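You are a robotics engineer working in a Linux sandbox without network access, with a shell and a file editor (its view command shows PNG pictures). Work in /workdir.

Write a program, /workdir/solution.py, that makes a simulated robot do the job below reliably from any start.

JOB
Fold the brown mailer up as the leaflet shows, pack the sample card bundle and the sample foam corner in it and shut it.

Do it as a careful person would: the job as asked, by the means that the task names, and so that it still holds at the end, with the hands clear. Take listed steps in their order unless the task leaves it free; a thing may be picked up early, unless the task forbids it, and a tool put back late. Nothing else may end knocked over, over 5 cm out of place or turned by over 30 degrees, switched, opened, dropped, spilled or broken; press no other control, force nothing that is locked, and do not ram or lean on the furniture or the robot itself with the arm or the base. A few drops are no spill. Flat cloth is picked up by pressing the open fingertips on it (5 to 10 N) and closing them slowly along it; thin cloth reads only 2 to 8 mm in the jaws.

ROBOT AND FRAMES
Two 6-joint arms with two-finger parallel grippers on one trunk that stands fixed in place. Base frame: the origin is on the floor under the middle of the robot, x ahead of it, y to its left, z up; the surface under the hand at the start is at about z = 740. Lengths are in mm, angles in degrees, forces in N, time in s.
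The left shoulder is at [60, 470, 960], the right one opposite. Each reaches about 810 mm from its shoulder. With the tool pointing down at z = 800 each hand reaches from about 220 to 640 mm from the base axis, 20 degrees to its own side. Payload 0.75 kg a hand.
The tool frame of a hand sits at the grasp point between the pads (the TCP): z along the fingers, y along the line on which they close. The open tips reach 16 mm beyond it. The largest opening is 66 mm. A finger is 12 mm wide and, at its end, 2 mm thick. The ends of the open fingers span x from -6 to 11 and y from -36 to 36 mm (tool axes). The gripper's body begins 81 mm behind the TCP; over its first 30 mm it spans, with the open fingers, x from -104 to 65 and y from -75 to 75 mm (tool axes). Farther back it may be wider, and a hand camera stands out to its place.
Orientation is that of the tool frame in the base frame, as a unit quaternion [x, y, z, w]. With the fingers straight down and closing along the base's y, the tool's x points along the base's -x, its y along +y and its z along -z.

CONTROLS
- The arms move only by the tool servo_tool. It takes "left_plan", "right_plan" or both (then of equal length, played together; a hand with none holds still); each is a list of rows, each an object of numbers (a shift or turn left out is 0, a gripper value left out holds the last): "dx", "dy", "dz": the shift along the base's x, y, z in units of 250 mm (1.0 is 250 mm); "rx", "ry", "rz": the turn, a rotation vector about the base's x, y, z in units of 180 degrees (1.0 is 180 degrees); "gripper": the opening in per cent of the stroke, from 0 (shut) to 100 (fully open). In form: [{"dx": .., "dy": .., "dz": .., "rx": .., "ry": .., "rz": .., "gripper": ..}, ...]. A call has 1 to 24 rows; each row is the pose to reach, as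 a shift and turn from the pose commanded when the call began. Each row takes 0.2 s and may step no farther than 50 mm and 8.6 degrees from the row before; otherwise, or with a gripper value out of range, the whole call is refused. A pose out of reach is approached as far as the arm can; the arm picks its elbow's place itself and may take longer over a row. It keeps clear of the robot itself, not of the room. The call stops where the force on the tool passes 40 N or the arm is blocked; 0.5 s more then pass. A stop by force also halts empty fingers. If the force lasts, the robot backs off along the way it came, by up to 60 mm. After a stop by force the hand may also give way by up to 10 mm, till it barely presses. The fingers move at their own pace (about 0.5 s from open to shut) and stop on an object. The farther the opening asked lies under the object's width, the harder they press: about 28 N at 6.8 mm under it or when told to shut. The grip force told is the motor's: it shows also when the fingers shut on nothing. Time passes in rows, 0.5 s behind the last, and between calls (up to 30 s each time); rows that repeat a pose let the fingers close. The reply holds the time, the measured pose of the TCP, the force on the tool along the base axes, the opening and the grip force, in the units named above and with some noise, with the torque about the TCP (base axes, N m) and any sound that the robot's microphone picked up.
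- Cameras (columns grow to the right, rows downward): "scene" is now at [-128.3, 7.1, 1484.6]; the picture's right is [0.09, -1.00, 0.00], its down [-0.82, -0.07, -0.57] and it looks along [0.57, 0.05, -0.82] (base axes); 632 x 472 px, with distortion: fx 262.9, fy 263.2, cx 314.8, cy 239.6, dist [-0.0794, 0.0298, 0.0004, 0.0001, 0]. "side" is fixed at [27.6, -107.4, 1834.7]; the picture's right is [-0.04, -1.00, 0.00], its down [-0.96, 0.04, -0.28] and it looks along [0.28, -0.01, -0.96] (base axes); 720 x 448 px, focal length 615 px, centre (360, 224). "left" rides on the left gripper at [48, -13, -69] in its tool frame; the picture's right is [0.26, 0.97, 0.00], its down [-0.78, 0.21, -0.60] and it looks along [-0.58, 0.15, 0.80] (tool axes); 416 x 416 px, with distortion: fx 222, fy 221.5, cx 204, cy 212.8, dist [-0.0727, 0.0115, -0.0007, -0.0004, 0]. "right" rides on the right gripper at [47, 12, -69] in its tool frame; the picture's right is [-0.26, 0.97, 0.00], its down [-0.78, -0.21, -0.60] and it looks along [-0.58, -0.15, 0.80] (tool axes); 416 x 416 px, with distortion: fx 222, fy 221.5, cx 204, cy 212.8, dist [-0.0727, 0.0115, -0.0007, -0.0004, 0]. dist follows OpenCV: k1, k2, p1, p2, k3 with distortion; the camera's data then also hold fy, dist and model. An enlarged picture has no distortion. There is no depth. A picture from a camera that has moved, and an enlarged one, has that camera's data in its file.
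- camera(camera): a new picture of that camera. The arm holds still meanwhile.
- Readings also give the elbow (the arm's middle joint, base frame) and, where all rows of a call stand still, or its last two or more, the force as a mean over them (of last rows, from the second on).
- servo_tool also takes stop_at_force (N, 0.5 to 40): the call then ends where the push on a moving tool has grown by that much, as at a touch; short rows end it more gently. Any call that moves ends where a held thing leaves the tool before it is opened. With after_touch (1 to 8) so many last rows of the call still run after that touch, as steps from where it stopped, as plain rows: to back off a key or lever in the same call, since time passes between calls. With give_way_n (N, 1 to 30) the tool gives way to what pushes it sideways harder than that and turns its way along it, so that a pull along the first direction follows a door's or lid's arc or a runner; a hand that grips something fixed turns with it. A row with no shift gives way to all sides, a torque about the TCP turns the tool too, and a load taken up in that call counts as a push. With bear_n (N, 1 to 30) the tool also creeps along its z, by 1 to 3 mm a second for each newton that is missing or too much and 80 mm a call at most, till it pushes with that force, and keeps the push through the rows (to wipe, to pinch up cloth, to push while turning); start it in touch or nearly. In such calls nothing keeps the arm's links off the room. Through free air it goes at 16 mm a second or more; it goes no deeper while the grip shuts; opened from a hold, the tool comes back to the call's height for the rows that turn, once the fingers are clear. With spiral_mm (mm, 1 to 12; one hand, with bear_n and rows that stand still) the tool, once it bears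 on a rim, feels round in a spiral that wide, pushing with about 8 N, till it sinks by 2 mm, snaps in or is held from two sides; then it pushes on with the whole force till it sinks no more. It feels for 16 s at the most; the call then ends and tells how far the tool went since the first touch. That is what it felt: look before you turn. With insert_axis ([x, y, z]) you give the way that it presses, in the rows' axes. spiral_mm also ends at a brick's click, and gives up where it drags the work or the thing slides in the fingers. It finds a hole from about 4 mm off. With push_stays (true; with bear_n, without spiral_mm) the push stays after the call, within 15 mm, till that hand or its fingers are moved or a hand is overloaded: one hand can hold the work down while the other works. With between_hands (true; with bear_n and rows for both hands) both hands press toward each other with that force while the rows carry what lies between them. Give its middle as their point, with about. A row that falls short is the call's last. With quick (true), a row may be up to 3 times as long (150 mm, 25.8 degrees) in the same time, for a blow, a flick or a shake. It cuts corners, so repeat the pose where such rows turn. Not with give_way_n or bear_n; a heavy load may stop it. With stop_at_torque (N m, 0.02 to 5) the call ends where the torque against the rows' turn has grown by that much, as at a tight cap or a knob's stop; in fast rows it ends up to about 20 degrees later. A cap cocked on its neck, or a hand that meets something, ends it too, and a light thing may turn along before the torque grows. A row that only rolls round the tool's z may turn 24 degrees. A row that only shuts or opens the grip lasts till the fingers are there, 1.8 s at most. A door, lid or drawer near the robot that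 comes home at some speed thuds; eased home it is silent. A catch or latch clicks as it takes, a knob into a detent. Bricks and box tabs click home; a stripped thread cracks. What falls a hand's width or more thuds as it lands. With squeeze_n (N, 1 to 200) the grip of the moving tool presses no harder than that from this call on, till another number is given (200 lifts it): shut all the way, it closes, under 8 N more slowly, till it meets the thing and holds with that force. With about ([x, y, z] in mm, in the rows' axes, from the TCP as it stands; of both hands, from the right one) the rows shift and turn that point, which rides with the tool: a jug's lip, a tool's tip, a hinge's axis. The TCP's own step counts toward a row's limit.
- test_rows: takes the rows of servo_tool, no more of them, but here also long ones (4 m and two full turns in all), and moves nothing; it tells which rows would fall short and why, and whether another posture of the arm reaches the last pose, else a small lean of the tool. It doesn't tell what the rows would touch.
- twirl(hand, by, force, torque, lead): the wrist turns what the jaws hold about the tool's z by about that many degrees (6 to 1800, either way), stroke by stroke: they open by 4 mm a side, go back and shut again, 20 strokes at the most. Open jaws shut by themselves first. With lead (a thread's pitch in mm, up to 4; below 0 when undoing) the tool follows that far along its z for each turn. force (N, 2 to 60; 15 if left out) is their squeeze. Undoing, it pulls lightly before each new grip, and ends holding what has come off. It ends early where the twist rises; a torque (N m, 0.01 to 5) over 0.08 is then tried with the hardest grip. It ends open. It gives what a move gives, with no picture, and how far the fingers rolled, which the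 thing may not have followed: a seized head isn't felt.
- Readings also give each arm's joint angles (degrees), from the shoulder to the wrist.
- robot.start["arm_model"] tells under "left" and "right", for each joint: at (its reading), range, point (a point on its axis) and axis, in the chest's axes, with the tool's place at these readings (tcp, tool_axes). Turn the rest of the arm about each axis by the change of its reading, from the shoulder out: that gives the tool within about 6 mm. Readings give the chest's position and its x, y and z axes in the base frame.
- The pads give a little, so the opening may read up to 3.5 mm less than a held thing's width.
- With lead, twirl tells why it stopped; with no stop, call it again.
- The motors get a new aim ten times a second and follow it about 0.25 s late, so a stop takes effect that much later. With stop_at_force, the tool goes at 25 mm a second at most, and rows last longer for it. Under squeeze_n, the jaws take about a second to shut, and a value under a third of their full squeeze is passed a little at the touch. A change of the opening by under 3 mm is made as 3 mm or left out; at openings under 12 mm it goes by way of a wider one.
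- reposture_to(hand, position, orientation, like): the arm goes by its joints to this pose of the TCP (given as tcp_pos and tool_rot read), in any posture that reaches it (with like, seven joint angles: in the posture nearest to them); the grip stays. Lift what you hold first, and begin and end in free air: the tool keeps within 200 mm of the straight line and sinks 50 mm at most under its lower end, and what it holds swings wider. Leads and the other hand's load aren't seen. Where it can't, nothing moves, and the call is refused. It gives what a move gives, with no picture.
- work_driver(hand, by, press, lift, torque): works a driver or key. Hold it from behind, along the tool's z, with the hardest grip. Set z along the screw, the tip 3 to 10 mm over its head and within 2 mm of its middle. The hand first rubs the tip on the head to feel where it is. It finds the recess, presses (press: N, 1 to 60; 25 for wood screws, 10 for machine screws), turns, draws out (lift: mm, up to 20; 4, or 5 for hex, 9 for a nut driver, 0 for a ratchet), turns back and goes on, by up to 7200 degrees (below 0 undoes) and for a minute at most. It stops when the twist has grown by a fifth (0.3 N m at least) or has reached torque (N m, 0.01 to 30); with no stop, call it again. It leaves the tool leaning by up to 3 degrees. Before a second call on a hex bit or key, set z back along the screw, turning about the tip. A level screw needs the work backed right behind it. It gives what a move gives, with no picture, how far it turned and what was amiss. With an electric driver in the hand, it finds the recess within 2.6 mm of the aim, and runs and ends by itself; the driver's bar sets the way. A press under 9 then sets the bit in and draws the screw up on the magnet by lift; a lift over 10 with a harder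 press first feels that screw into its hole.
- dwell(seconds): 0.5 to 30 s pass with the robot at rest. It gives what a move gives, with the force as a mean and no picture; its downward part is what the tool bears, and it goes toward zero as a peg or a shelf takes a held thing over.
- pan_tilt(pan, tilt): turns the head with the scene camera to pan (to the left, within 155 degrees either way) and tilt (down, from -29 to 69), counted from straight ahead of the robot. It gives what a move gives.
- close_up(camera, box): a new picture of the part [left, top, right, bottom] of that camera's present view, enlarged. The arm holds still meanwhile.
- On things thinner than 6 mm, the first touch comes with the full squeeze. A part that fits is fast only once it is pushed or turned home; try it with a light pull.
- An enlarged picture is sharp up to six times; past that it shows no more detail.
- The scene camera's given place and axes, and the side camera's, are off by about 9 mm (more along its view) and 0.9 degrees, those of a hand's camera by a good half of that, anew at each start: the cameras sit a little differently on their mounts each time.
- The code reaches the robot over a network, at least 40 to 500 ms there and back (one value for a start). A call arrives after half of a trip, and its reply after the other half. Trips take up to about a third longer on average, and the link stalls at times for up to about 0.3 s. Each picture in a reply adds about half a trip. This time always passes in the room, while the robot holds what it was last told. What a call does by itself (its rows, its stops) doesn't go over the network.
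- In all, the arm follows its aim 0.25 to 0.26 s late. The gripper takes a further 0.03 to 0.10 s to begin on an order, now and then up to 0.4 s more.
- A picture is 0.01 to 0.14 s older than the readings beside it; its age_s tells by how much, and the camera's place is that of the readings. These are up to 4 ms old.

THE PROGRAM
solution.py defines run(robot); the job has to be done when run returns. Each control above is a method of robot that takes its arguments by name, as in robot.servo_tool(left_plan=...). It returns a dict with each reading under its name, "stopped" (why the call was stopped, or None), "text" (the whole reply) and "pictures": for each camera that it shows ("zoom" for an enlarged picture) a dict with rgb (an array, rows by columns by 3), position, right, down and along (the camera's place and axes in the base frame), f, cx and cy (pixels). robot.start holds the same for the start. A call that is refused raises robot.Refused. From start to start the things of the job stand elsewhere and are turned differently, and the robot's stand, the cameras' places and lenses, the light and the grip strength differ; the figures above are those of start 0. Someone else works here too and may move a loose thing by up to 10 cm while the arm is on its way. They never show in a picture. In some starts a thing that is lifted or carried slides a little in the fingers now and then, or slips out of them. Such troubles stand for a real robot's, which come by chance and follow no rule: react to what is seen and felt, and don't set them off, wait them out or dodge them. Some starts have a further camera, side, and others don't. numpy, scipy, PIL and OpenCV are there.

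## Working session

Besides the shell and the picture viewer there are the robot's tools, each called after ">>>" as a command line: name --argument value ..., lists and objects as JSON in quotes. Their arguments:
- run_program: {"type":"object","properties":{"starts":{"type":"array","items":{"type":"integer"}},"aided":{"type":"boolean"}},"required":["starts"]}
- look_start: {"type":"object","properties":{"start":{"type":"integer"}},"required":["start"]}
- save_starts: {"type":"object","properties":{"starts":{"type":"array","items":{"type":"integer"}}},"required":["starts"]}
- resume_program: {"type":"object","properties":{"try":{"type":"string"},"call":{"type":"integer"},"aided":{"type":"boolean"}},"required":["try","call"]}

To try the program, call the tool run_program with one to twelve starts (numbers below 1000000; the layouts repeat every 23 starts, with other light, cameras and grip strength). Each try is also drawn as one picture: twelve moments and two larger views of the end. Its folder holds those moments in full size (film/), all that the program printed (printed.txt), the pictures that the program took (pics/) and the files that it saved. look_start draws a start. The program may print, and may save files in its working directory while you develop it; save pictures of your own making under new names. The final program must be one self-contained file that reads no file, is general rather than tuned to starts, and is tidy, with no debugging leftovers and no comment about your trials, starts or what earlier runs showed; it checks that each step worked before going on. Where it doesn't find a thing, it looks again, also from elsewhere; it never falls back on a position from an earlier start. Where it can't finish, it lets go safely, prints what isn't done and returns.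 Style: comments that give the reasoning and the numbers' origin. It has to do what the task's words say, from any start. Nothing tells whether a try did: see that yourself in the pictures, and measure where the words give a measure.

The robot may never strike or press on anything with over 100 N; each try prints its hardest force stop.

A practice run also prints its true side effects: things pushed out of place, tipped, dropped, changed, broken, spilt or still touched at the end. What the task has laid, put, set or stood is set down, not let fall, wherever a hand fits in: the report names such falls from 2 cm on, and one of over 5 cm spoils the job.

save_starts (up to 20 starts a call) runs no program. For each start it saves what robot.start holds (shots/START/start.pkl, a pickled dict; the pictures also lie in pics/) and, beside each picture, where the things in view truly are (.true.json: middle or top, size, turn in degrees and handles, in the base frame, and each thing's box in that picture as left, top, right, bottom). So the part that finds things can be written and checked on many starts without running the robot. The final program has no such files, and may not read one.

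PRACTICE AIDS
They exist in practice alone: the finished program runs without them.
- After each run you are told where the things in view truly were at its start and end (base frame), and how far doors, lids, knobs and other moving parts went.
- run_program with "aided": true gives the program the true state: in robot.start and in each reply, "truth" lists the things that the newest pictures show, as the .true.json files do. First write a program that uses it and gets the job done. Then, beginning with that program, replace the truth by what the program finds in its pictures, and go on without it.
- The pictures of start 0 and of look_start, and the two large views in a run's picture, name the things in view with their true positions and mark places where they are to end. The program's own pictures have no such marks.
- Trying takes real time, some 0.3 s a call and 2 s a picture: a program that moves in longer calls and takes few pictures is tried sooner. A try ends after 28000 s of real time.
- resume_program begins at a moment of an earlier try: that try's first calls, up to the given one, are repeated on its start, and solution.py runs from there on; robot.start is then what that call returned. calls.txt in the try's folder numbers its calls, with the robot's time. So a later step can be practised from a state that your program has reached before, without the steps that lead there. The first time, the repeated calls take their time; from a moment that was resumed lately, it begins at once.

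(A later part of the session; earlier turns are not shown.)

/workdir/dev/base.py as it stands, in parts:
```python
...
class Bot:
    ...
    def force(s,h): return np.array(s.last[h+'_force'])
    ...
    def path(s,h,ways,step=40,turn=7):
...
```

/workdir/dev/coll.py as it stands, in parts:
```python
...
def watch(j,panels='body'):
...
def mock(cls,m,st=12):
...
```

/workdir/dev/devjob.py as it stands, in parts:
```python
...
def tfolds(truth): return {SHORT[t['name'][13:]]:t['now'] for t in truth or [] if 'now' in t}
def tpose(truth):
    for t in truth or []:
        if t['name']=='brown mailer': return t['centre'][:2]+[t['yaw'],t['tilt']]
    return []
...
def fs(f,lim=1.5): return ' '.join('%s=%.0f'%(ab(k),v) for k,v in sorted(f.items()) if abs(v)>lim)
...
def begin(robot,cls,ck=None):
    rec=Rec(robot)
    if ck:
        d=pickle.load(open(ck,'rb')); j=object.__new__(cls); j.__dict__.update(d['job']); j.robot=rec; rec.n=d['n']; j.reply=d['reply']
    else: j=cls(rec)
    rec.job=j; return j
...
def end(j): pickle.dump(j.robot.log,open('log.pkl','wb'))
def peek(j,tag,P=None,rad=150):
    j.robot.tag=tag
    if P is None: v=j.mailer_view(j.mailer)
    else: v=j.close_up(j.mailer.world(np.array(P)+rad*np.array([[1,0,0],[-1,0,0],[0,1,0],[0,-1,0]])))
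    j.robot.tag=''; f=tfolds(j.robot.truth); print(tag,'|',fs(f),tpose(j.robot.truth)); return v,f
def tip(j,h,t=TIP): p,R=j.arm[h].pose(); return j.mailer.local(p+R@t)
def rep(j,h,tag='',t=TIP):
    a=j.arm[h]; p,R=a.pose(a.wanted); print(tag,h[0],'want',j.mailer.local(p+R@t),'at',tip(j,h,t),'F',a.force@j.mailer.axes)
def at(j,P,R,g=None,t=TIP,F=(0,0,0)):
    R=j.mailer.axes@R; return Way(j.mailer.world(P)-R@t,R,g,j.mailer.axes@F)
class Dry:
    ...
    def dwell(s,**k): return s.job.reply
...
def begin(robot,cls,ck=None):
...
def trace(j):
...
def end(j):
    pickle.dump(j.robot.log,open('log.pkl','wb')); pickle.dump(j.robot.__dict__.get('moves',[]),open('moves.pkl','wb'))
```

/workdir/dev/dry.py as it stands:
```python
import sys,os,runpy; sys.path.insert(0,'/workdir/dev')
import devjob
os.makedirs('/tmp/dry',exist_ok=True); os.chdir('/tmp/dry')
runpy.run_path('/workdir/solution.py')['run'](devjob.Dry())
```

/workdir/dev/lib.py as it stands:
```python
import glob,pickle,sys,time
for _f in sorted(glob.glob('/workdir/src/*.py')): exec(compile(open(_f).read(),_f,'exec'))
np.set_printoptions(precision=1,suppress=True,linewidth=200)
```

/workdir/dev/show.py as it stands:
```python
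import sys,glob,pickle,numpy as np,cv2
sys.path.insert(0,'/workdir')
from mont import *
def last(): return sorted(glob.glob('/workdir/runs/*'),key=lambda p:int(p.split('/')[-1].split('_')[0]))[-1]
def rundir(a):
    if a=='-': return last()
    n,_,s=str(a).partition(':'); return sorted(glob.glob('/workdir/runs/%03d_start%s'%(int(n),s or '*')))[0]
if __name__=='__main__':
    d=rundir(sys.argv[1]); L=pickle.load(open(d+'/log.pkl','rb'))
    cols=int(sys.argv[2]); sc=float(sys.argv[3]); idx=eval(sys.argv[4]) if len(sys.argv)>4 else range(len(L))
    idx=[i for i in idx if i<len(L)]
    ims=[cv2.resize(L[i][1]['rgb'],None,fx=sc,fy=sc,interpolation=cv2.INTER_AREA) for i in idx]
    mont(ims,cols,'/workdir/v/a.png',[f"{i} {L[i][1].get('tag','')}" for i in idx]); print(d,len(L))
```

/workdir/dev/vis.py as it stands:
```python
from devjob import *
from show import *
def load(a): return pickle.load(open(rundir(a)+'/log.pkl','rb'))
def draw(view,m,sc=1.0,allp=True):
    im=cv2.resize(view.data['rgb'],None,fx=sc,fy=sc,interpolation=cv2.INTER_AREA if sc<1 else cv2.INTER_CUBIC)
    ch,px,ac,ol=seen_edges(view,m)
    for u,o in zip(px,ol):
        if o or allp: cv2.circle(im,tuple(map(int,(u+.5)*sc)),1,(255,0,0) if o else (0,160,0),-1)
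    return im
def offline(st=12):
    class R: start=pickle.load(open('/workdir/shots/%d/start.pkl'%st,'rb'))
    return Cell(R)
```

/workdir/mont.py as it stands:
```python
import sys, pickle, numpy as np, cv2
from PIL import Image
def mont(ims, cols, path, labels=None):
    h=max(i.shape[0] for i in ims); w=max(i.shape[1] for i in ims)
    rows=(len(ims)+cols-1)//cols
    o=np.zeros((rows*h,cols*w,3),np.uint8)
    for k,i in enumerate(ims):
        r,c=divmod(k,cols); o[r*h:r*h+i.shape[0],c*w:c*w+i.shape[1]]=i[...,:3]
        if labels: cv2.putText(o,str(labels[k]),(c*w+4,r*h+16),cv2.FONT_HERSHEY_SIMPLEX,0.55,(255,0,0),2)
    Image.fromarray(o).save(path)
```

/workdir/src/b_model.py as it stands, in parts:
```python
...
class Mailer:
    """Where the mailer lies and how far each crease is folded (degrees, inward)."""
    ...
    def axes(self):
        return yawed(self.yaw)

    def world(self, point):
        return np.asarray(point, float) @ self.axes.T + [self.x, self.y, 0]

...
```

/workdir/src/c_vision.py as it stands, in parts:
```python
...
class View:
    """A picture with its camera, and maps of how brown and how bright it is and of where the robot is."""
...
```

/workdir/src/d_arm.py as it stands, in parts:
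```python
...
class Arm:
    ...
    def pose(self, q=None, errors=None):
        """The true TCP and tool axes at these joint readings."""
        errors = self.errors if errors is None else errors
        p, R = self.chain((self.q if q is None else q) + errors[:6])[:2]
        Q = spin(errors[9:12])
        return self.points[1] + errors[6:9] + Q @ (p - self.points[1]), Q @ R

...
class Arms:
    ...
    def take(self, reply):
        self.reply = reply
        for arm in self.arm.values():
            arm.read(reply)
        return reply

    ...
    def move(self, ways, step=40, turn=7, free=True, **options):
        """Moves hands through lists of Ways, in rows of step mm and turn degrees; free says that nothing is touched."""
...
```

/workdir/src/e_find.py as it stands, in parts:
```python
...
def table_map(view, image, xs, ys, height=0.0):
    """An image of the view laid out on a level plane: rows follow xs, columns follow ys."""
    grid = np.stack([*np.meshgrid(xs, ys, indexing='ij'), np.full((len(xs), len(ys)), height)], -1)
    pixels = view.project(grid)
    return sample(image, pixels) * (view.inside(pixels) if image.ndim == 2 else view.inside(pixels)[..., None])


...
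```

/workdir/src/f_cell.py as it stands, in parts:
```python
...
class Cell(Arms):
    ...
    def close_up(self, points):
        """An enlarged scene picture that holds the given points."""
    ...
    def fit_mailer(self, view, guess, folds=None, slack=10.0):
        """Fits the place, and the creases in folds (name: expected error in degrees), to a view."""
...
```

>>> resume_program --try "024_start12" --call 48 --aided true

```text
start 12: the program ran to its end; ended at 211 s after 102 calls; force stops 0; side effects: none; picture: runs/028_start12/film.png
truly, at the start (base frame, mm): brown mailer middle [387.0, 130.0, 741.0], turned -88.0 degrees; sample card bundle middle [391.0, 453.0, 748.0], turned 55.0 degrees; brown mailer inside top [391.0, 130.0, 743.0], turned -88.0 degrees; sample foam corner middle [531.0, -172.0, 748.0], turned 33.0 degrees; brown mailer right wall top middle [391.0, -30.0, 741.0], turned to 0.0 degrees (shut 90.0, open 0.0); brown mailer right inner wall middle [392.0, -64.0, 741.0], turned to 0.0 degrees (shut 90.0, open 0.0); brown mailer right outer wall middle [391.0, 5.0, 741.0], turned to -0.0 degrees (shut 90.0, open 0.0); brown mailer right front ear middle [304.0, 13.0, 741.0], turned to -0.0 degrees (shut 90.0, open 0.0); brown mailer right back ear middle [477.0, 18.0, 741.0], turned to 0.0 degrees (shut 90.0, open 0.0); brown mailer front wall middle [300.0, 128.0, 741.0], turned to 0.0 degrees (shut 90.0, open 0.0); brown mailer back wall middle [475.0, 132.0, 741.0], turned to -0.0 degrees (shut 90.0, open 0.0); brown mailer left wall top middle [383.0, 290.0, 741.0], turned to 0.0 degrees (shut 90.0, open 0.0); brown mailer left outer wall middle [384.0, 255.0, 741.0], turned to -0.0 degrees (shut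 90.0, open 0.0); brown mailer left inner wall middle [382.0, 324.0, 741.0], turned to 0.0 degrees (shut 90.0, open 0.0); brown mailer left front ear middle [298.0, 243.0, 741.0], turned to -0.0 degrees (shut 90.0, open 0.0); brown mailer right lid wing middle [565.0, 30.0, 741.0], turned to 0.0 degrees (shut 90.0, open 0.0)
truly, at the end (base frame, mm): brown mailer middle [409.0, 114.0, 742.0], turned -90.0 degrees; sample card bundle middle [391.0, 453.0, 748.0], turned 55.0 degrees; brown mailer inside top [413.0, 114.0, 743.0], turned -90.0 degrees; sample foam corner middle [531.0, -172.0, 748.0], turned 33.0 degrees; brown mailer front wall middle [342.0, 114.0, 771.0], turned to 70.1 degrees (shut 90.0, open 0.0); brown mailer left front ear middle [343.0, 229.0, 770.0], turned to 0.0 degrees (shut 90.0, open 0.0); brown mailer left outer wall middle [409.0, 239.0, 742.0], turned to 0.0 degrees (shut 90.0, open 0.0); brown mailer right front ear middle [342.0, -1.0, 770.0], turned to 0.0 degrees (shut 90.0, open 0.0); brown mailer left wall top middle [409.0, 274.0, 742.0], turned to -0.0 degrees (shut 90.0, open 0.0); brown mailer back wall middle [497.0, 114.0, 742.0], turned to -0.0 degrees (shut 90.0, open 0.0); brown mailer right outer wall middle [409.0, -11.0, 742.0], turned to 0.0 degrees (shut 90.0, open 0.0); brown mailer left back ear middle [496.0, 229.0, 742.0], turned to 0.1 degrees (shut 90.0, open 0.0); brown mailer left inner wall middle [409.0, 308.0, 742.0], turned to -0.0 degrees (shut 90.0, open 0.0); brown mailer right wall top middle [409.0, -46.0, 742.0], turned to 0.0 degrees (shut 90.0, open 0.0); brown mailer right back ear middle [496.0, -1.0, 742.0], turned to 0.0 degrees (shut 90.0, open 0.0); brown mailer right inner wall middle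 [409.0, -80.0, 742.0], turned to 0.0 degrees (shut 90.0, open 0.0)
truly, parts that move: brown mailer right wall top turns from 90 (shut) to 0 (open) degrees: 0 at the start, 0 to 0 on the way, 0 at the end; brown mailer right inner wall turns from 90 (shut) to 0 (open) degrees: 0 at the start, 0 to 0 on the way, 0 at the end; brown mailer right outer wall turns from 90 (shut) to 0 (open) degrees: -0 at the start, -0 to 0.1 on the way, 0 at the end; brown mailer right front ear turns from 90 (shut) to 0 (open) degrees: -0 at the start, -0 to -0 on the way, 0 at the end; brown mailer right back ear turns from 90 (shut) to 0 (open) degrees: 0 at the start, 0 to 0 on the way, 0 at the end; brown mailer front wall turns from 90 (shut) to 0 (open) degrees: 0 at the start, 0 to 123.6 on the way, 70.1 at the end; brown mailer back wall turns from 90 (shut) to 0 (open) degrees: -0 at the start, -0 to -0 on the way, -0 at the end; brown mailer left wall top turns from 90 (shut) to 0 (open) degrees: 0 at the start, 0 to 0 on the way, -0 at the end
=-10(wrist);
   46 [-56.9   5.2] [-91.2  42.1] 50.4 12.4 [-7.8 22.1] 49.4 [386.0, 0]
   ! l leaflet=-12(wrist);
   back [-55.8   5.6] [-100.4   26. ] 49.0 12.2 [-3.  14.5] 26.3 [390.0, 0]
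   open [-51.3   6.2] [-111.2   33.4] 65.8 0.1 [ 2.1 -1.5] 22.9 [392.0, 0]
   up [-48.8  73.4] [-109.  100.] 65.8 0.1 [-0.4 -2.2] 22.9 [392.0, 0]
held | front=23 [392.0, 129.0, -88.0, 0]
hover 3 [ 0.3 -0.2  1.3] [ 1.1 -1.5  0. ]
   down [-51.3   4.1] [-116.7    1.1] 65.5 0.1 [ 0.3 20.9] 22.9 [392.0, 0]
   sq [-59.2   4. ] [-90.3   2.2] 31.1 9.5 [ 6.3 16.4] 53.3 [389.0, 0]
   10 [-59.5   4.4] [-77.7   7.8] 18.5 11.4 [-6.9 20.8] 78.9 [388.0, 0]
   20 [-57.    4.2] [-62.3   6.1] 5.6 7.4 [-1.  14.2] 103.1 [390.0, 0]
   30 [-55.4   4.5] [-58.5   6.3] 3.6 14.1 [-6.7 21.4] 113.3 [391.0, 0]
   40 [-53.    4.8] [-57.7   8.9] 6.2 15.0 [-5.2 22.5] 120.4 [393.0, 0]
   back [-52.7   5.2] [-54.7   5.8] 2.2 11.5 [ 0.  10.3] 106.7 [393.0, 0]
   open [-50.7   6.6] [-113.    26.9] 65.5 0.2 [ 1.5 -0.4] 66.7 [398.0, 0]
   up [-50.2  73.3] [-112.5   93.7] 65.5 0.1 [ 0.7 -1.8] 66.7 [397.0, 0]
held | front=67 [397.0, 125.0, -89.0, 0]
hover 1 [-0.6 -0.6  1.9] [ 1.7 -0.7  0. ]
   down [-51.7   4. ] [-116.8    1. ] 65.2 0.0 [ 0.3 21.4] 66.7 [397.0, 0]
   sq [-71.2   4.6] [-73.4   4.4] 2.2 14.5 [ 5.5 18.7] 85.2 [381.0, 0]
   10 [-63.5   4.6] [-65.6   5. ] 2.2 13.8 [-9.9 26.8] 99.3 [388.0, 0]
   20 [-62.7   4.8] [-64.8   5.6] 2.2 13.7 [-9.7 24.8] 107.1 [389.0, 0]
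   30 [-59.9   4.5] [-62.    5.8] 2.5 14.6 [-9.2 24.2] 115.1 [392.0, 0]
   40 [-57.3   5.1] [-59.6   7.1] 3.1 12.4 [-7.3 23.4] 123.6 [394.0, 0]
   back [-57.   5.] [-59.3   5.8] 2.5 11.7 [-1.5 11.6] 108.0 [394.0, 0]
   open [-47.5   5.1] [-110.4   25.5] 66.1 0.1 [ 2.9 -1.1] 70.3 [404.0, 0]
   up [-46.5  74.4] [-109.5   94.5] 66.1 0.0 [ 0.3 -1.7] 70.3 [404.0, 0]
held | front=70 [404.0, 118.0, -89.0, 0]
hover 1 [ 0.  -0.   1.6] [ 1.4 -1.2  0. ]
   down [-51.6   4.4] [-117.3    1.5] 65.8 0.0 [ 0.1 23.8] 70.3 [404.0, 0]
   sq [-72.2   4.4] [-74.4   4.2] 2.2 14.1 [ 5.7 19.2] 85.3 [387.0, 0]
   10 [-63.4   4. ] [-65.6   4.4] 2.2 13.6 [-10.9  27. ] 99.5 [395.0, 0]
   20 [-62.    4.3] [-64.1   5.1] 2.2 13.5 [-8.7 24.2] 107.4 [396.0, 0]
   ! l leaflet=6(wrist);
   30 [-61.2   5. ] [-63.3   6.3] 2.5 14.5 [-9.7 24.2] 114.7 [397.0, 0]
   back [-58.8   4.8] [-61.    5.1] 2.2 13.5 [-4.4 12.3] 98.6 [399.0, 0]
   open [-50.3   6.8] [-115.5   15.8] 65.8 0.3 [ 2.1 -1.6] 70.1 [409.0, 0]
   up [-49.5  75.5] [-114.7   84.3] 65.8 0.1 [-0.5 -0.8] 70.1 [409.0, 0]
```

```bash
cd /workdir; head -14 runs/028_start12/printed.txt
```

```text
held |  [387.0, 130.0, -88.0, 0]
hover 1 [0.  0.3 0.2] [ 1.2 -1.2  0. ]
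   down [-48.5   4.2] [-114.2    1.2] 65.8 0.1 [ 0.9 19.9] 0.0 [387.0, 0]
   sq [-51.7   4.1] [-110.1    1.3] 58.5 12.1 [-0.5 19.6] 0.0 [385.0, 0]
   0 [-51.8   4.4] [-110.3    4.7] 58.5 11.3 [-5.9 20.8] 3.5 [385.0, 0]
   8 [-52.1   4. ] [-109.5   12.4] 58.0 11.5 [-4.5 20.8] 12.4 [385.0, 0]
   20 [-51.3   5. ] [-105.2   24.9] 57.4 11.4 [-5.  21.3] 25.7 [385.0, 0]
   28 [-58.1   4.8] [-102.5   29.2] 50.7 12.4 [-4.4 19.4] 31.3 [386.0, 0]
   34 [-57.3   5.6] [-98.8  34.7] 50.7 12.2 [-8.1 22.8] 37.5 [386.0, 0]
   ! l leaflet=-7(wrist);
   40 [-57.3   5.4] [-95.3  38.5] 50.4 11.2 [-7.9 22.5] 43.5 [386.0, 0]
   ! l leaflet=-10(wrist);
   46 [-56.9   5.2] [-91.2  42.1] 50.4 12.4 [-7.8 22.1] 49.4 [386.0, 0]
   ! l leaflet=-12(wrist);
```

```bash
cd /workdir; cat >> dev/devjob.py <<'E'
def tf(j,n=None,P=(0,-60,30),r=110):
    j.close_up(j.mailer.world(np.array(P)+r*np.array([[1,0,0],[-1,0,0],[0,1,0],[0,-1,0]]))); f=tfolds(j.robot.truth)
    return f.get(n,np.nan) if n else fs(f)
def hover(j,h,w,tol=0.8):
    a=j.arm[h]; off=np.zeros(3)
    for k in range(4):
        j.move({h:[Way(w.p+off,w.R,w.opening)]},free=k==0); e=w.p-a.pose()[0]
        if np.abs(e[:2]).max()<tol: break
        off=off+e*[1,1,0]
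    return j.mailer.axes.T@off
def relook(j,tag='look'):
    v,f=peek(j,tag); j.mailer=j.fit_mailer(v,j.mailer.but(f))[0]
def wait(j,s): j.take(j.robot.dwell(seconds=s))
E
cat > solution.py <<'E'
import sys; sys.path.insert(0,'/workdir/dev')
from devjob import *
from coll import *
def run(robot):
    j=begin(robot,Cell,'/workdir/runs/024_start12/ck_cal.pkl')
    try:
        trace(j); h='left'; a=j.arm[h]
        def st(tag): print('  ',tag,tip(j,h,TIP+[0,sg*a.width/2,0])[1:],a.width,j.reply[h+'_grip_force'],(a.force@j.mailer.axes)[1:],tf(j,'front'),tpose(j.robot.truth)[::3])
        for S,X,Y,ts,hold in ((14,0,-48.5,(46,),0),(14,-30,-51,(30,),0),(14,-30,-51,(30,),4)):
            relook(j)
            def Rt(t): return aim([0,-np.tan(np.radians(t)),-1],[-1,0,0])
            R=Rt(-2.7); sg=np.sign(R[1,1]); T=TIP+[0,33*sg,0]; P=np.array([X,Y,4.5]); F=[0,0,-13]
            j.move({h:[at(j,P+[0,0,110],R,66,T)]}); P=P+hover(j,h,at(j,P+[0,0,12+(X!=0)*60],R,66,T))
            j.move({h:[at(j,P,R,66,T),at(j,P,R,66,T,F)]},step=6)
            j.move({h:[at(j,P,R,0,T,F)]},squeeze_n=S); wait(j,1); st('sq')
            for t in ts:
                T=TIP+[0,(a.width if X==0 else 3)/2*sg,0]
                ok=j.move({h:[at(j,P,Rt(t),None,T,F)]},turn=3); st(t)
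            for k in range(hold): wait(j,30); st('held')
            if ok: t=max(t-30,0); j.move({h:[at(j,P,Rt(t),None,T,F)]},turn=3)
            j.move({h:[at(j,P+[0,0,2],Rt(t),66,TIP+[0,33*sg,0])]},free=False)
            j.move({h:[at(j,P+[0,0,70],Rt(t),66,TIP+[0,33*sg,0])]},free=False); st('up')
            j.move({h:[at(j,P+[0,0,110],R,66,T)]})
            if X: wait(j,30); st('30 s')
        # force of the crease with a holder
        relook(j); watch(j)
        RH=aim([-0.85,0.2,-1],[0,0,-1]); PH=np.array([20,30,7.])
        j.move({'right':[at(j,PH+[60,0,100],RH,0),at(j,PH+[0,0,12],RH)]}); j.move({'right':[at(j,PH,RH),at(j,PH,RH,F=[0,0,-17])]},step=4); rep(j,'right')
        R=aim([0.2,0,-1],[-1,0,0]); X=-25
        j.move({h:[at(j,[X,-110,110],R,0),at(j,[X,-110,42],R,0)]})
        for ang,r in ((70,45),(90,42),(110,45),(130,48),(145,48),(160,48),(170,48),(130,48),(100,45),(60,45)):
            u=np.array([0,-np.cos(np.radians(ang)),np.sin(np.radians(ang))]); n=np.array([0,np.sin(np.radians(ang)),np.cos(np.radians(ang))])
            j.move({h:[at(j,np.array([X,-56.6,1.5])+r*u-3*n,R)]},step=5,free=False); st(ang)
        j.move({h:[at(j,[X,-100,110],R,0)]}); st('end')
    finally: end(j)
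E
python3 dev/dry.py 2>&1 | grep -E '!|Error|Failed'
```

```text
   ! run:28 r leaflet=6(rail);
   ! run:28 r leaflet=7(rail);
   ! run:33 arms=4(d405/d405);
   ! run:33 arms=2(d405/d405);
   ! run:33 arms=1(d405/d405);
   ! run:33 arms=7(d405/d405);
```

```bash
cd /workdir; sed -i 's/R=aim(\[0.2,0,-1\],\[-1,0,0\]); X=-25/R=aim([0.45,0.15,-1],[0,-1,0]); X=-5/; s/aim(\[-0.85,0.2,-1\],\[0,0,-1\]); PH=np.array(\[20,30,7.\])/aim([-0.85,0.25,-1],[0,0,-1]); PH=np.array([22,28,7.])/' solution.py; python3 dev/dry.py 2>&1 | grep -E '!|Error|Failed'
```

```text
   ! run:33 arms=17(rail/d405);
   ! run:33 arms=10(rail/d405);
   ! run:33 arms=3(rail/d405);
   ! run:33 arms=4(rail/d405);
   ! run:33 arms=5(rail/d405);
```

```bash
cd /workdir; sed -i 's/R=aim(\[0.45,0.15,-1\],\[0,-1,0\]); X=-5/R=aim([0.55,0.15,-1],[0,-1,0]); X=-12/' solution.py; python3 dev/dry.py 2>&1 | grep -E '!|Error|Failed'
```

```text
   ! run:33 arms=13(rail/d405);
   ! run:33 arms=12(rail/d405);
   ! run:33 arms=14(rail/d405);
```

>>> resume_program --try "024_start12" --call 48 --aided true

```text
start 12: the program ran to its end; ended at 383 s after 89 calls; force stops 0; side effects: sample box is still touched; sample box front is still touched; picture: runs/029_start12/film.png
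truly, at the start (base frame, mm): brown mailer middle [387.0, 130.0, 741.0], turned -88.0 degrees; sample card bundle middle [391.0, 453.0, 748.0], turned 55.0 degrees; brown mailer inside top [391.0, 130.0, 743.0], turned -88.0 degrees; sample foam corner middle [531.0, -172.0, 748.0], turned 33.0 degrees; brown mailer right wall top middle [391.0, -30.0, 741.0], turned to 0.0 degrees (shut 90.0, open 0.0); brown mailer right inner wall middle [392.0, -64.0, 741.0], turned to 0.0 degrees (shut 90.0, open 0.0); brown mailer right outer wall middle [391.0, 5.0, 741.0], turned to -0.0 degrees (shut 90.0, open 0.0); brown mailer right front ear middle [304.0, 13.0, 741.0], turned to -0.0 degrees (shut 90.0, open 0.0); brown mailer right back ear middle [477.0, 18.0, 741.0], turned to 0.0 degrees (shut 90.0, open 0.0); brown mailer front wall middle [300.0, 128.0, 741.0], turned to 0.0 degrees (shut 90.0, open 0.0); brown mailer back wall middle [475.0, 132.0, 741.0], turned to -0.0 degrees (shut 90.0, open 0.0); brown mailer left wall top middle [383.0, 290.0, 741.0], turned to 0.0 degrees (shut 90.0, open 0.0); brown mailer left outer wall middle [384.0, 255.0, 741.0], turned to -0.0 degrees (shut 90.0, open 0.0); brown mailer left inner wall middle [382.0, 324.0, 741.0], turned to 0.0 degrees (shut 90.0, open 0.0); brown mailer left front ear middle [298.0, 243.0, 741.0], turned to -0.0 degrees (shut 90.0, open 0.0); brown mailer right lid wing middle [565.0, 30.0, 741.0], turned to 0.0 degrees (shut 90.0, open 0.0)
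truly, at the end (base frame, mm): brown mailer middle [405.0, 117.0, 741.0], turned -94.0 degrees; sample card bundle middle [391.0, 453.0, 748.0], turned 55.0 degrees; brown mailer inside top [409.0, 116.0, 743.0], turned -94.0 degrees; sample foam corner middle [531.0, -172.0, 748.0], turned 33.0 degrees; brown mailer back wall middle [493.0, 110.0, 742.0], turned to 0.0 degrees (shut 90.0, open 0.0); brown mailer front wall middle [354.0, 121.0, 772.0], turned to 99.7 degrees (shut 90.0, open 0.0); brown mailer right outer wall middle [395.0, -8.0, 742.0], turned to 0.1 degrees (shut 90.0, open 0.0); brown mailer right back ear middle [483.0, -4.0, 742.0], turned to 0.1 degrees (shut 90.0, open 0.0); brown mailer right front ear middle [344.0, 6.0, 771.0], turned to -2.7 degrees (shut 90.0, open 0.0); brown mailer right wall top middle [393.0, -43.0, 742.0], turned to -0.0 degrees (shut 90.0, open 0.0); brown mailer left front ear middle [362.0, 235.0, 771.0], turned to -1.3 degrees (shut 90.0, open 0.0); brown mailer lid middle [579.0, 104.0, 742.0], turned to -0.0 degrees (shut 90.0, open 0.0); brown mailer left outer wall middle [415.0, 241.0, 742.0], turned to 0.1 degrees (shut 90.0, open 0.0); brown mailer left back ear middle [500.0, 225.0, 742.0], turned to 0.1 degrees (shut 90.0, open 0.0); brown mailer right lid wing middle [571.0, -1.0, 742.0], turned to 0.0 degrees (shut 90.0, open 0.0); brown mailer right inner wall middle [390.0, -77.0, 742.0], turned to -0.0 degrees (shut 90.0, open 0.0)
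truly, parts that move: brown mailer right wall top turns from 90 (shut) to 0 (open) degrees: 0 at the start, 0 to 0 on the way, -0 at the end; brown mailer right inner wall turns from 90 (shut) to 0 (open) degrees: 0 at the start, 0 to 0 on the way, -0 at the end; brown mailer right outer wall turns from 90 (shut) to 0 (open) degrees: -0 at the start, -0 to 0.1 on the way, 0.1 at the end; brown mailer right front ear turns from 90 (shut) to 0 (open) degrees: -0 at the start, -14.7 to -0 on the way, -2.7 at the end; brown mailer right back ear turns from 90 (shut) to 0 (open) degrees: 0 at the start, 0 to 0.1 on the way, 0.1 at the end; brown mailer front wall turns from 90 (shut) to 0 (open) degrees: 0 at the start, 0 to 135.6 on the way, 99.7 at the end; brown mailer back wall turns from 90 (shut) to 0 (open) degrees: -0 at the start, -0 to -0 on the way, 0 at the end; brown mailer left wall top turns from 90 (shut) to 0 (open) degrees: 0 at the start, 0 to 0 on the way, 0 at the end
look |  [387.0, 130.0, -88.0, 0]
   sq [-50.    4.5] 59.4 11.9 [-1.8 22.8] 0.0 [386.0, 0]
   46 [-56.1   5.6] 50.4 11.8 [-4.1 18.2] 49.1 [387.0, 0]
   up [-49.5  73.8] 66.1 0.0 [ 0.5 -0.6] 18.5 [394.0, 0]
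look | front=18 [394.0, 129.0, -88.0, 0]
   sq [-60.6   4.2] 30.0 8.5 [ 4.2 20.7] 56.5 [388.0, 0]
   30 [-56.1   4.8] 4.5 12.0 [-5.5 21.3] 112.4 [393.0, 0]
   up [-47.7  74.6] 66.1 0.1 [-0.  -1.1] 60.8 [399.0, 0]
   30 s [-13.9 121.1] 66.1 0.1 [ 0.8 -1. ] 60.8 [399.0, 0]
look | front=61 [399.0, 126.0, -89.0, 0]
   sq [-73.1   3.9] 2.5 13.9 [ 6.  17.9] 84.2 [381.0, 0]
   30 [-62.8   4.8] 2.8 14.6 [-9.3 23.5] 114.5 [391.0, 0]
   held [-61.7   4.6] 2.2 13.1 [-5. 23.] 117.6 [391.0, 0]
   held [-60.3   4.7] 2.2 12.6 [-6.1 22.5] 118.6 [392.0, 0]
   held [-60.5   4.8] 2.2 12.6 [-5.8 21.3] 118.9 [392.0, 0]
   held [-59.7   4.9] 2.2 12.7 [-4.9 20.4] 119.1 [393.0, 0]
   up [-52.5  74.9] 66.1 0.1 [-0.1 -0.5] 70.3 [396.0, 0]
   30 s [-17.4 122.7] 66.1 0.0 [-0.2 -0.5] 70.3 [396.0, 0]
look | front=70 [396.0, 119.0, -90.0, 0]
   ! r leaflet=6(rail);
   ! arms=12(f+/d405); r leaflet=2(rail); r table=-9(cam); r rail:front=-1; r rail:right front ear=-1; r cam:right outer=-1;
 r want [22. 28.  7.] at [19.3 28.9  8.5] F [-0.6  0.5 21.1]
   70 [-77.6  42. ] 0.0 17.7 [-2.2  1.4] 82.5 [396.0, 0]
   90 [-76.7  39.1] 0.0 17.9 [-13.1   8.2] 84.1 [397.0, 0]
   110 [-49.6  41.8] 0.0 18.6 [-3.5  0.6] 104.6 [399.0, 0]
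   130 [-34.6  39.1] 0.0 18.4 [-4.2  3. ] 124.0 [399.0, 0]
   ! arms=15(rail/d405);
   145 [-31.2  32.8] 0.0 17.9 [-9.3  9.1] 132.7 [399.0, 0]
   ! arms=14(rail/d405);
   160 [-34.3  24.8] 0.0 17.9 [-14.2  17.4] 134.3 [402.0, 0]
   ! arms=16(rail/d405);
   170 [-33.9  21.4] 0.0 18.1 [-19.4  24.2] 135.6 [405.0, 0]
   ! arms=18(rail/d405);
   130 [-31.9  39.2] 0.0 17.6 [0.5 0. ] 118.9 [405.0, 0]
   100 [-51.6  46.6] 0.0 18.1 [ 1.3 -1.8] 99.9 [405.0, 0]
   60 [-80.5  38.9] 0.0 18.3 [ 2.4 -0.7] 99.8 [405.0, 0]
   end [-100.1  110.5] 0.0 17.8 [ 0.9 -1.1] 99.7 [405.0, 0]
```

```bash
cd /workdir; python3 dev/show.py 29 4 0.5 "[20,22,24,25,26,27,29,30]"
```

```text
/workdir/runs/029_start12 30
```

View /workdir/v/a.png

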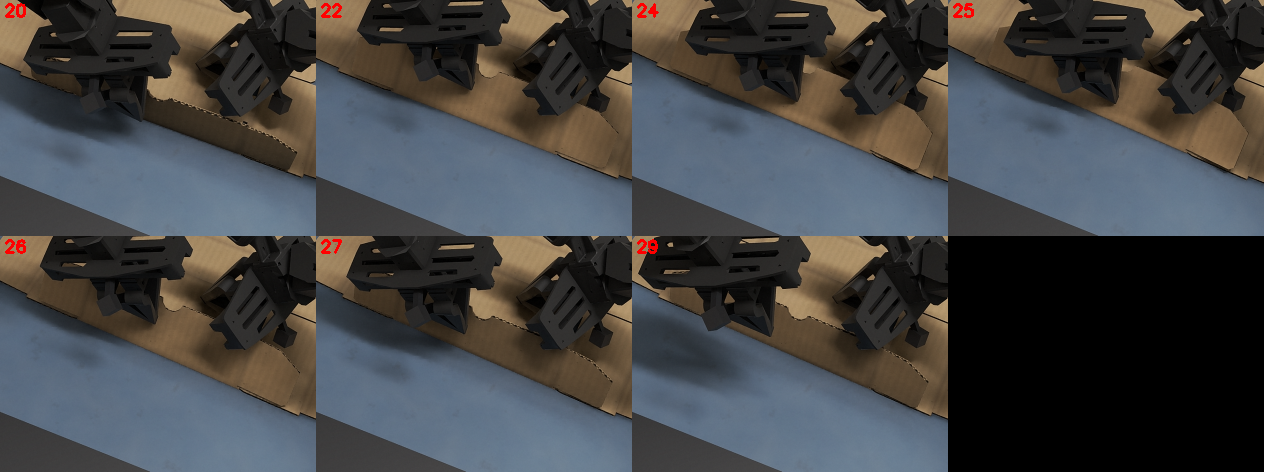

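```bash
cd /workdir; cat > dev/t9.py <<'E'
from vis import *
import json
ims=[]
xs,ys=np.arange(760,150,-3.),np.arange(640,-560,-3.)
for st in range(23):
    s=pickle.load(open('/workdir/shots/%d/start.pkl'%st,'rb')); v=View(s['pictures']['scene'])
    im=table_map(v,v.data['rgb'].astype(np.float32),xs,ys).clip(0,255).astype(np.uint8).copy()
    m=Mailer(295,110,-80)
    for p in PANELS.values():
        w=m.world(np.c_[p['outline'],np.zeros(len(p['outline']))]); cv2.polylines(im,[np.c_[(640-w[:,1])/3,(760-w[:,0])/3].astype(np.int32)],True,(255,0,0),1)
    ims.append(im)
mont(ims,4,'/workdir/v/a.png',[str(i) for i in range(23)])
E
cd dev; python3 t9.py
```

```text
(no output)
```

View /workdir/v/a.png

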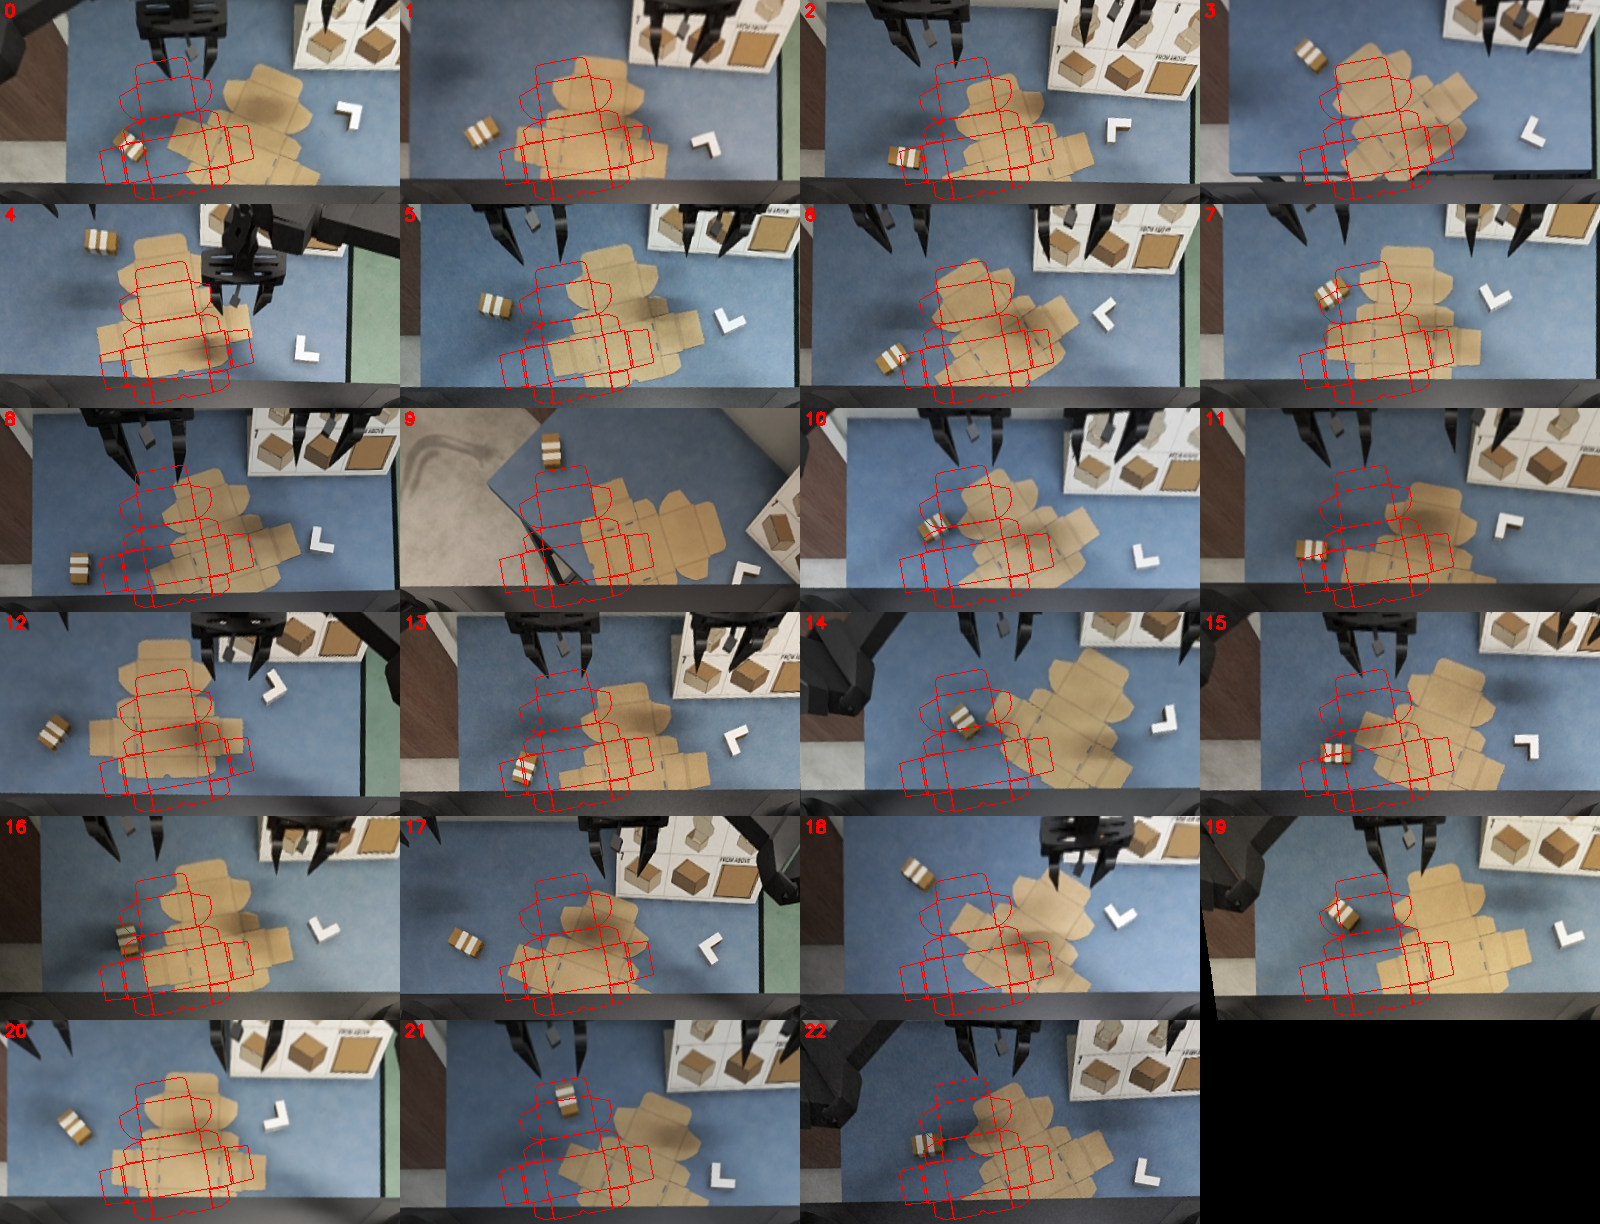

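```bash
cd /workdir; python3 - <<'E'
import sys; sys.path.insert(0,'dev')
from coll import *
j=mock(Cell,Mailer(295,110,-80))
for h in HANDS: print(np.degrees(j.arm[h].limits).T, np.degrees(j.arm[h].q), j.arm[h].axes.round(2).tolist())
import json
t=json.load(open(sorted(glob.glob('shots/12/pics/*scene.true.json'))[0]))
for x in (t if isinstance(t,list) else t['things']):
    if any(k in x['name'] for k in ('right front ear','right wall top','right inner','bundle','foam','inside','flap','front wall')): print(x)
E
```

```text
[[-175. -104.    2. -175. -105. -175.]
 [ 175.   70.  178.  175.  126.  175.]] [ 16.2 -16.3 128.8   0.   67.5  16.2] [[0.0, 0.0, -1.0], [0.5, 0.86, 0.0], [0.5, 0.86, 0.0], [-0.86, 0.5, -0.02], [0.5, 0.86, -0.0], [0.02, -0.01, 1.0]]
[[-175. -104.    2. -175. -105. -175.]
 [ 175.   70.  178.  175.  126.  175.]] [ 16.2 -16.3 128.8   0.   67.5  16.2] [[0.0, 0.0, 1.0], [-0.83, 0.56, 0.0], [-0.83, 0.56, 0.0], [0.55, 0.83, 0.09], [-0.83, 0.56, 0.0], [-0.01, -0.02, -1.0]]
{'name': 'sample card bundle', 'centre': [391.0, 453.0, 748.0], 'size': [50.0, 90.0, 17.0], 'yaw': 55.0, 'tilt': 0, 'foot_top_z': [740.0, 757.0], 'box': [244, 215, 274, 237]}
{'name': 'brown mailer inside', 'top': [391.0, 130.0, 743.0], 'size': [142.0, 86.0], 'yaw': -88.0}
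{'name': 'sample foam corner', 'centre': [531.0, -172.0, 748.0], 'size': [70.0, 70.0, 17.0], 'yaw': 33.0, 'tilt': 0, 'foot_top_z': [740.0, 757.0], 'box': [438, 243, 462, 266]}
{'name': 'brown mailer right wall top', 'centre': [391.0, -30.0, 741.0], 'moves': 'turns', 'axis': [-1.0, -0.03, 0.0], 'pivot': [391.0, -26.0, 741.0], 'now': 0.0, 'shut_open': [90.0, 0.0], 'box': [390, 261, 399, 289]}
{'name': 'brown mailer right inner wall', 'centre': [392.0, -64.0, 741.0], 'handles': [[393.0, -87.0, 741.0]], 'moves': 'turns', 'axis': [-1.0, -0.03, 0.0], 'pivot': [392.0, -33.0, 741.0], 'now': 0.0, 'shut_open': [90.0, 0.0], 'box': [392, 261, 418, 296]}
{'name': 'brown mailer right front ear', 'centre': [304.0, 13.0, 741.0], 'handles': [[308.0, -6.0, 741.0]], 'moves': 'turns', 'axis': [-1.0, -0.03, 0.0], 'pivot': [301.0, 38.0, 741.0], 'now': -0.0, 'shut_open': [90.0, 0.0], 'box': [363, 283, 385, 302]}
{'name': 'brown mailer front wall', 'centre': [300.0, 128.0, 741.0], 'moves': 'turns', 'axis': [-0.03, 1.0, 0.0], 'pivot': [331.0, 129.0, 741.0], 'now': 0.0, 'shut_open': [90.0, 0.0], 'box': [305, 264, 369, 300]}
```

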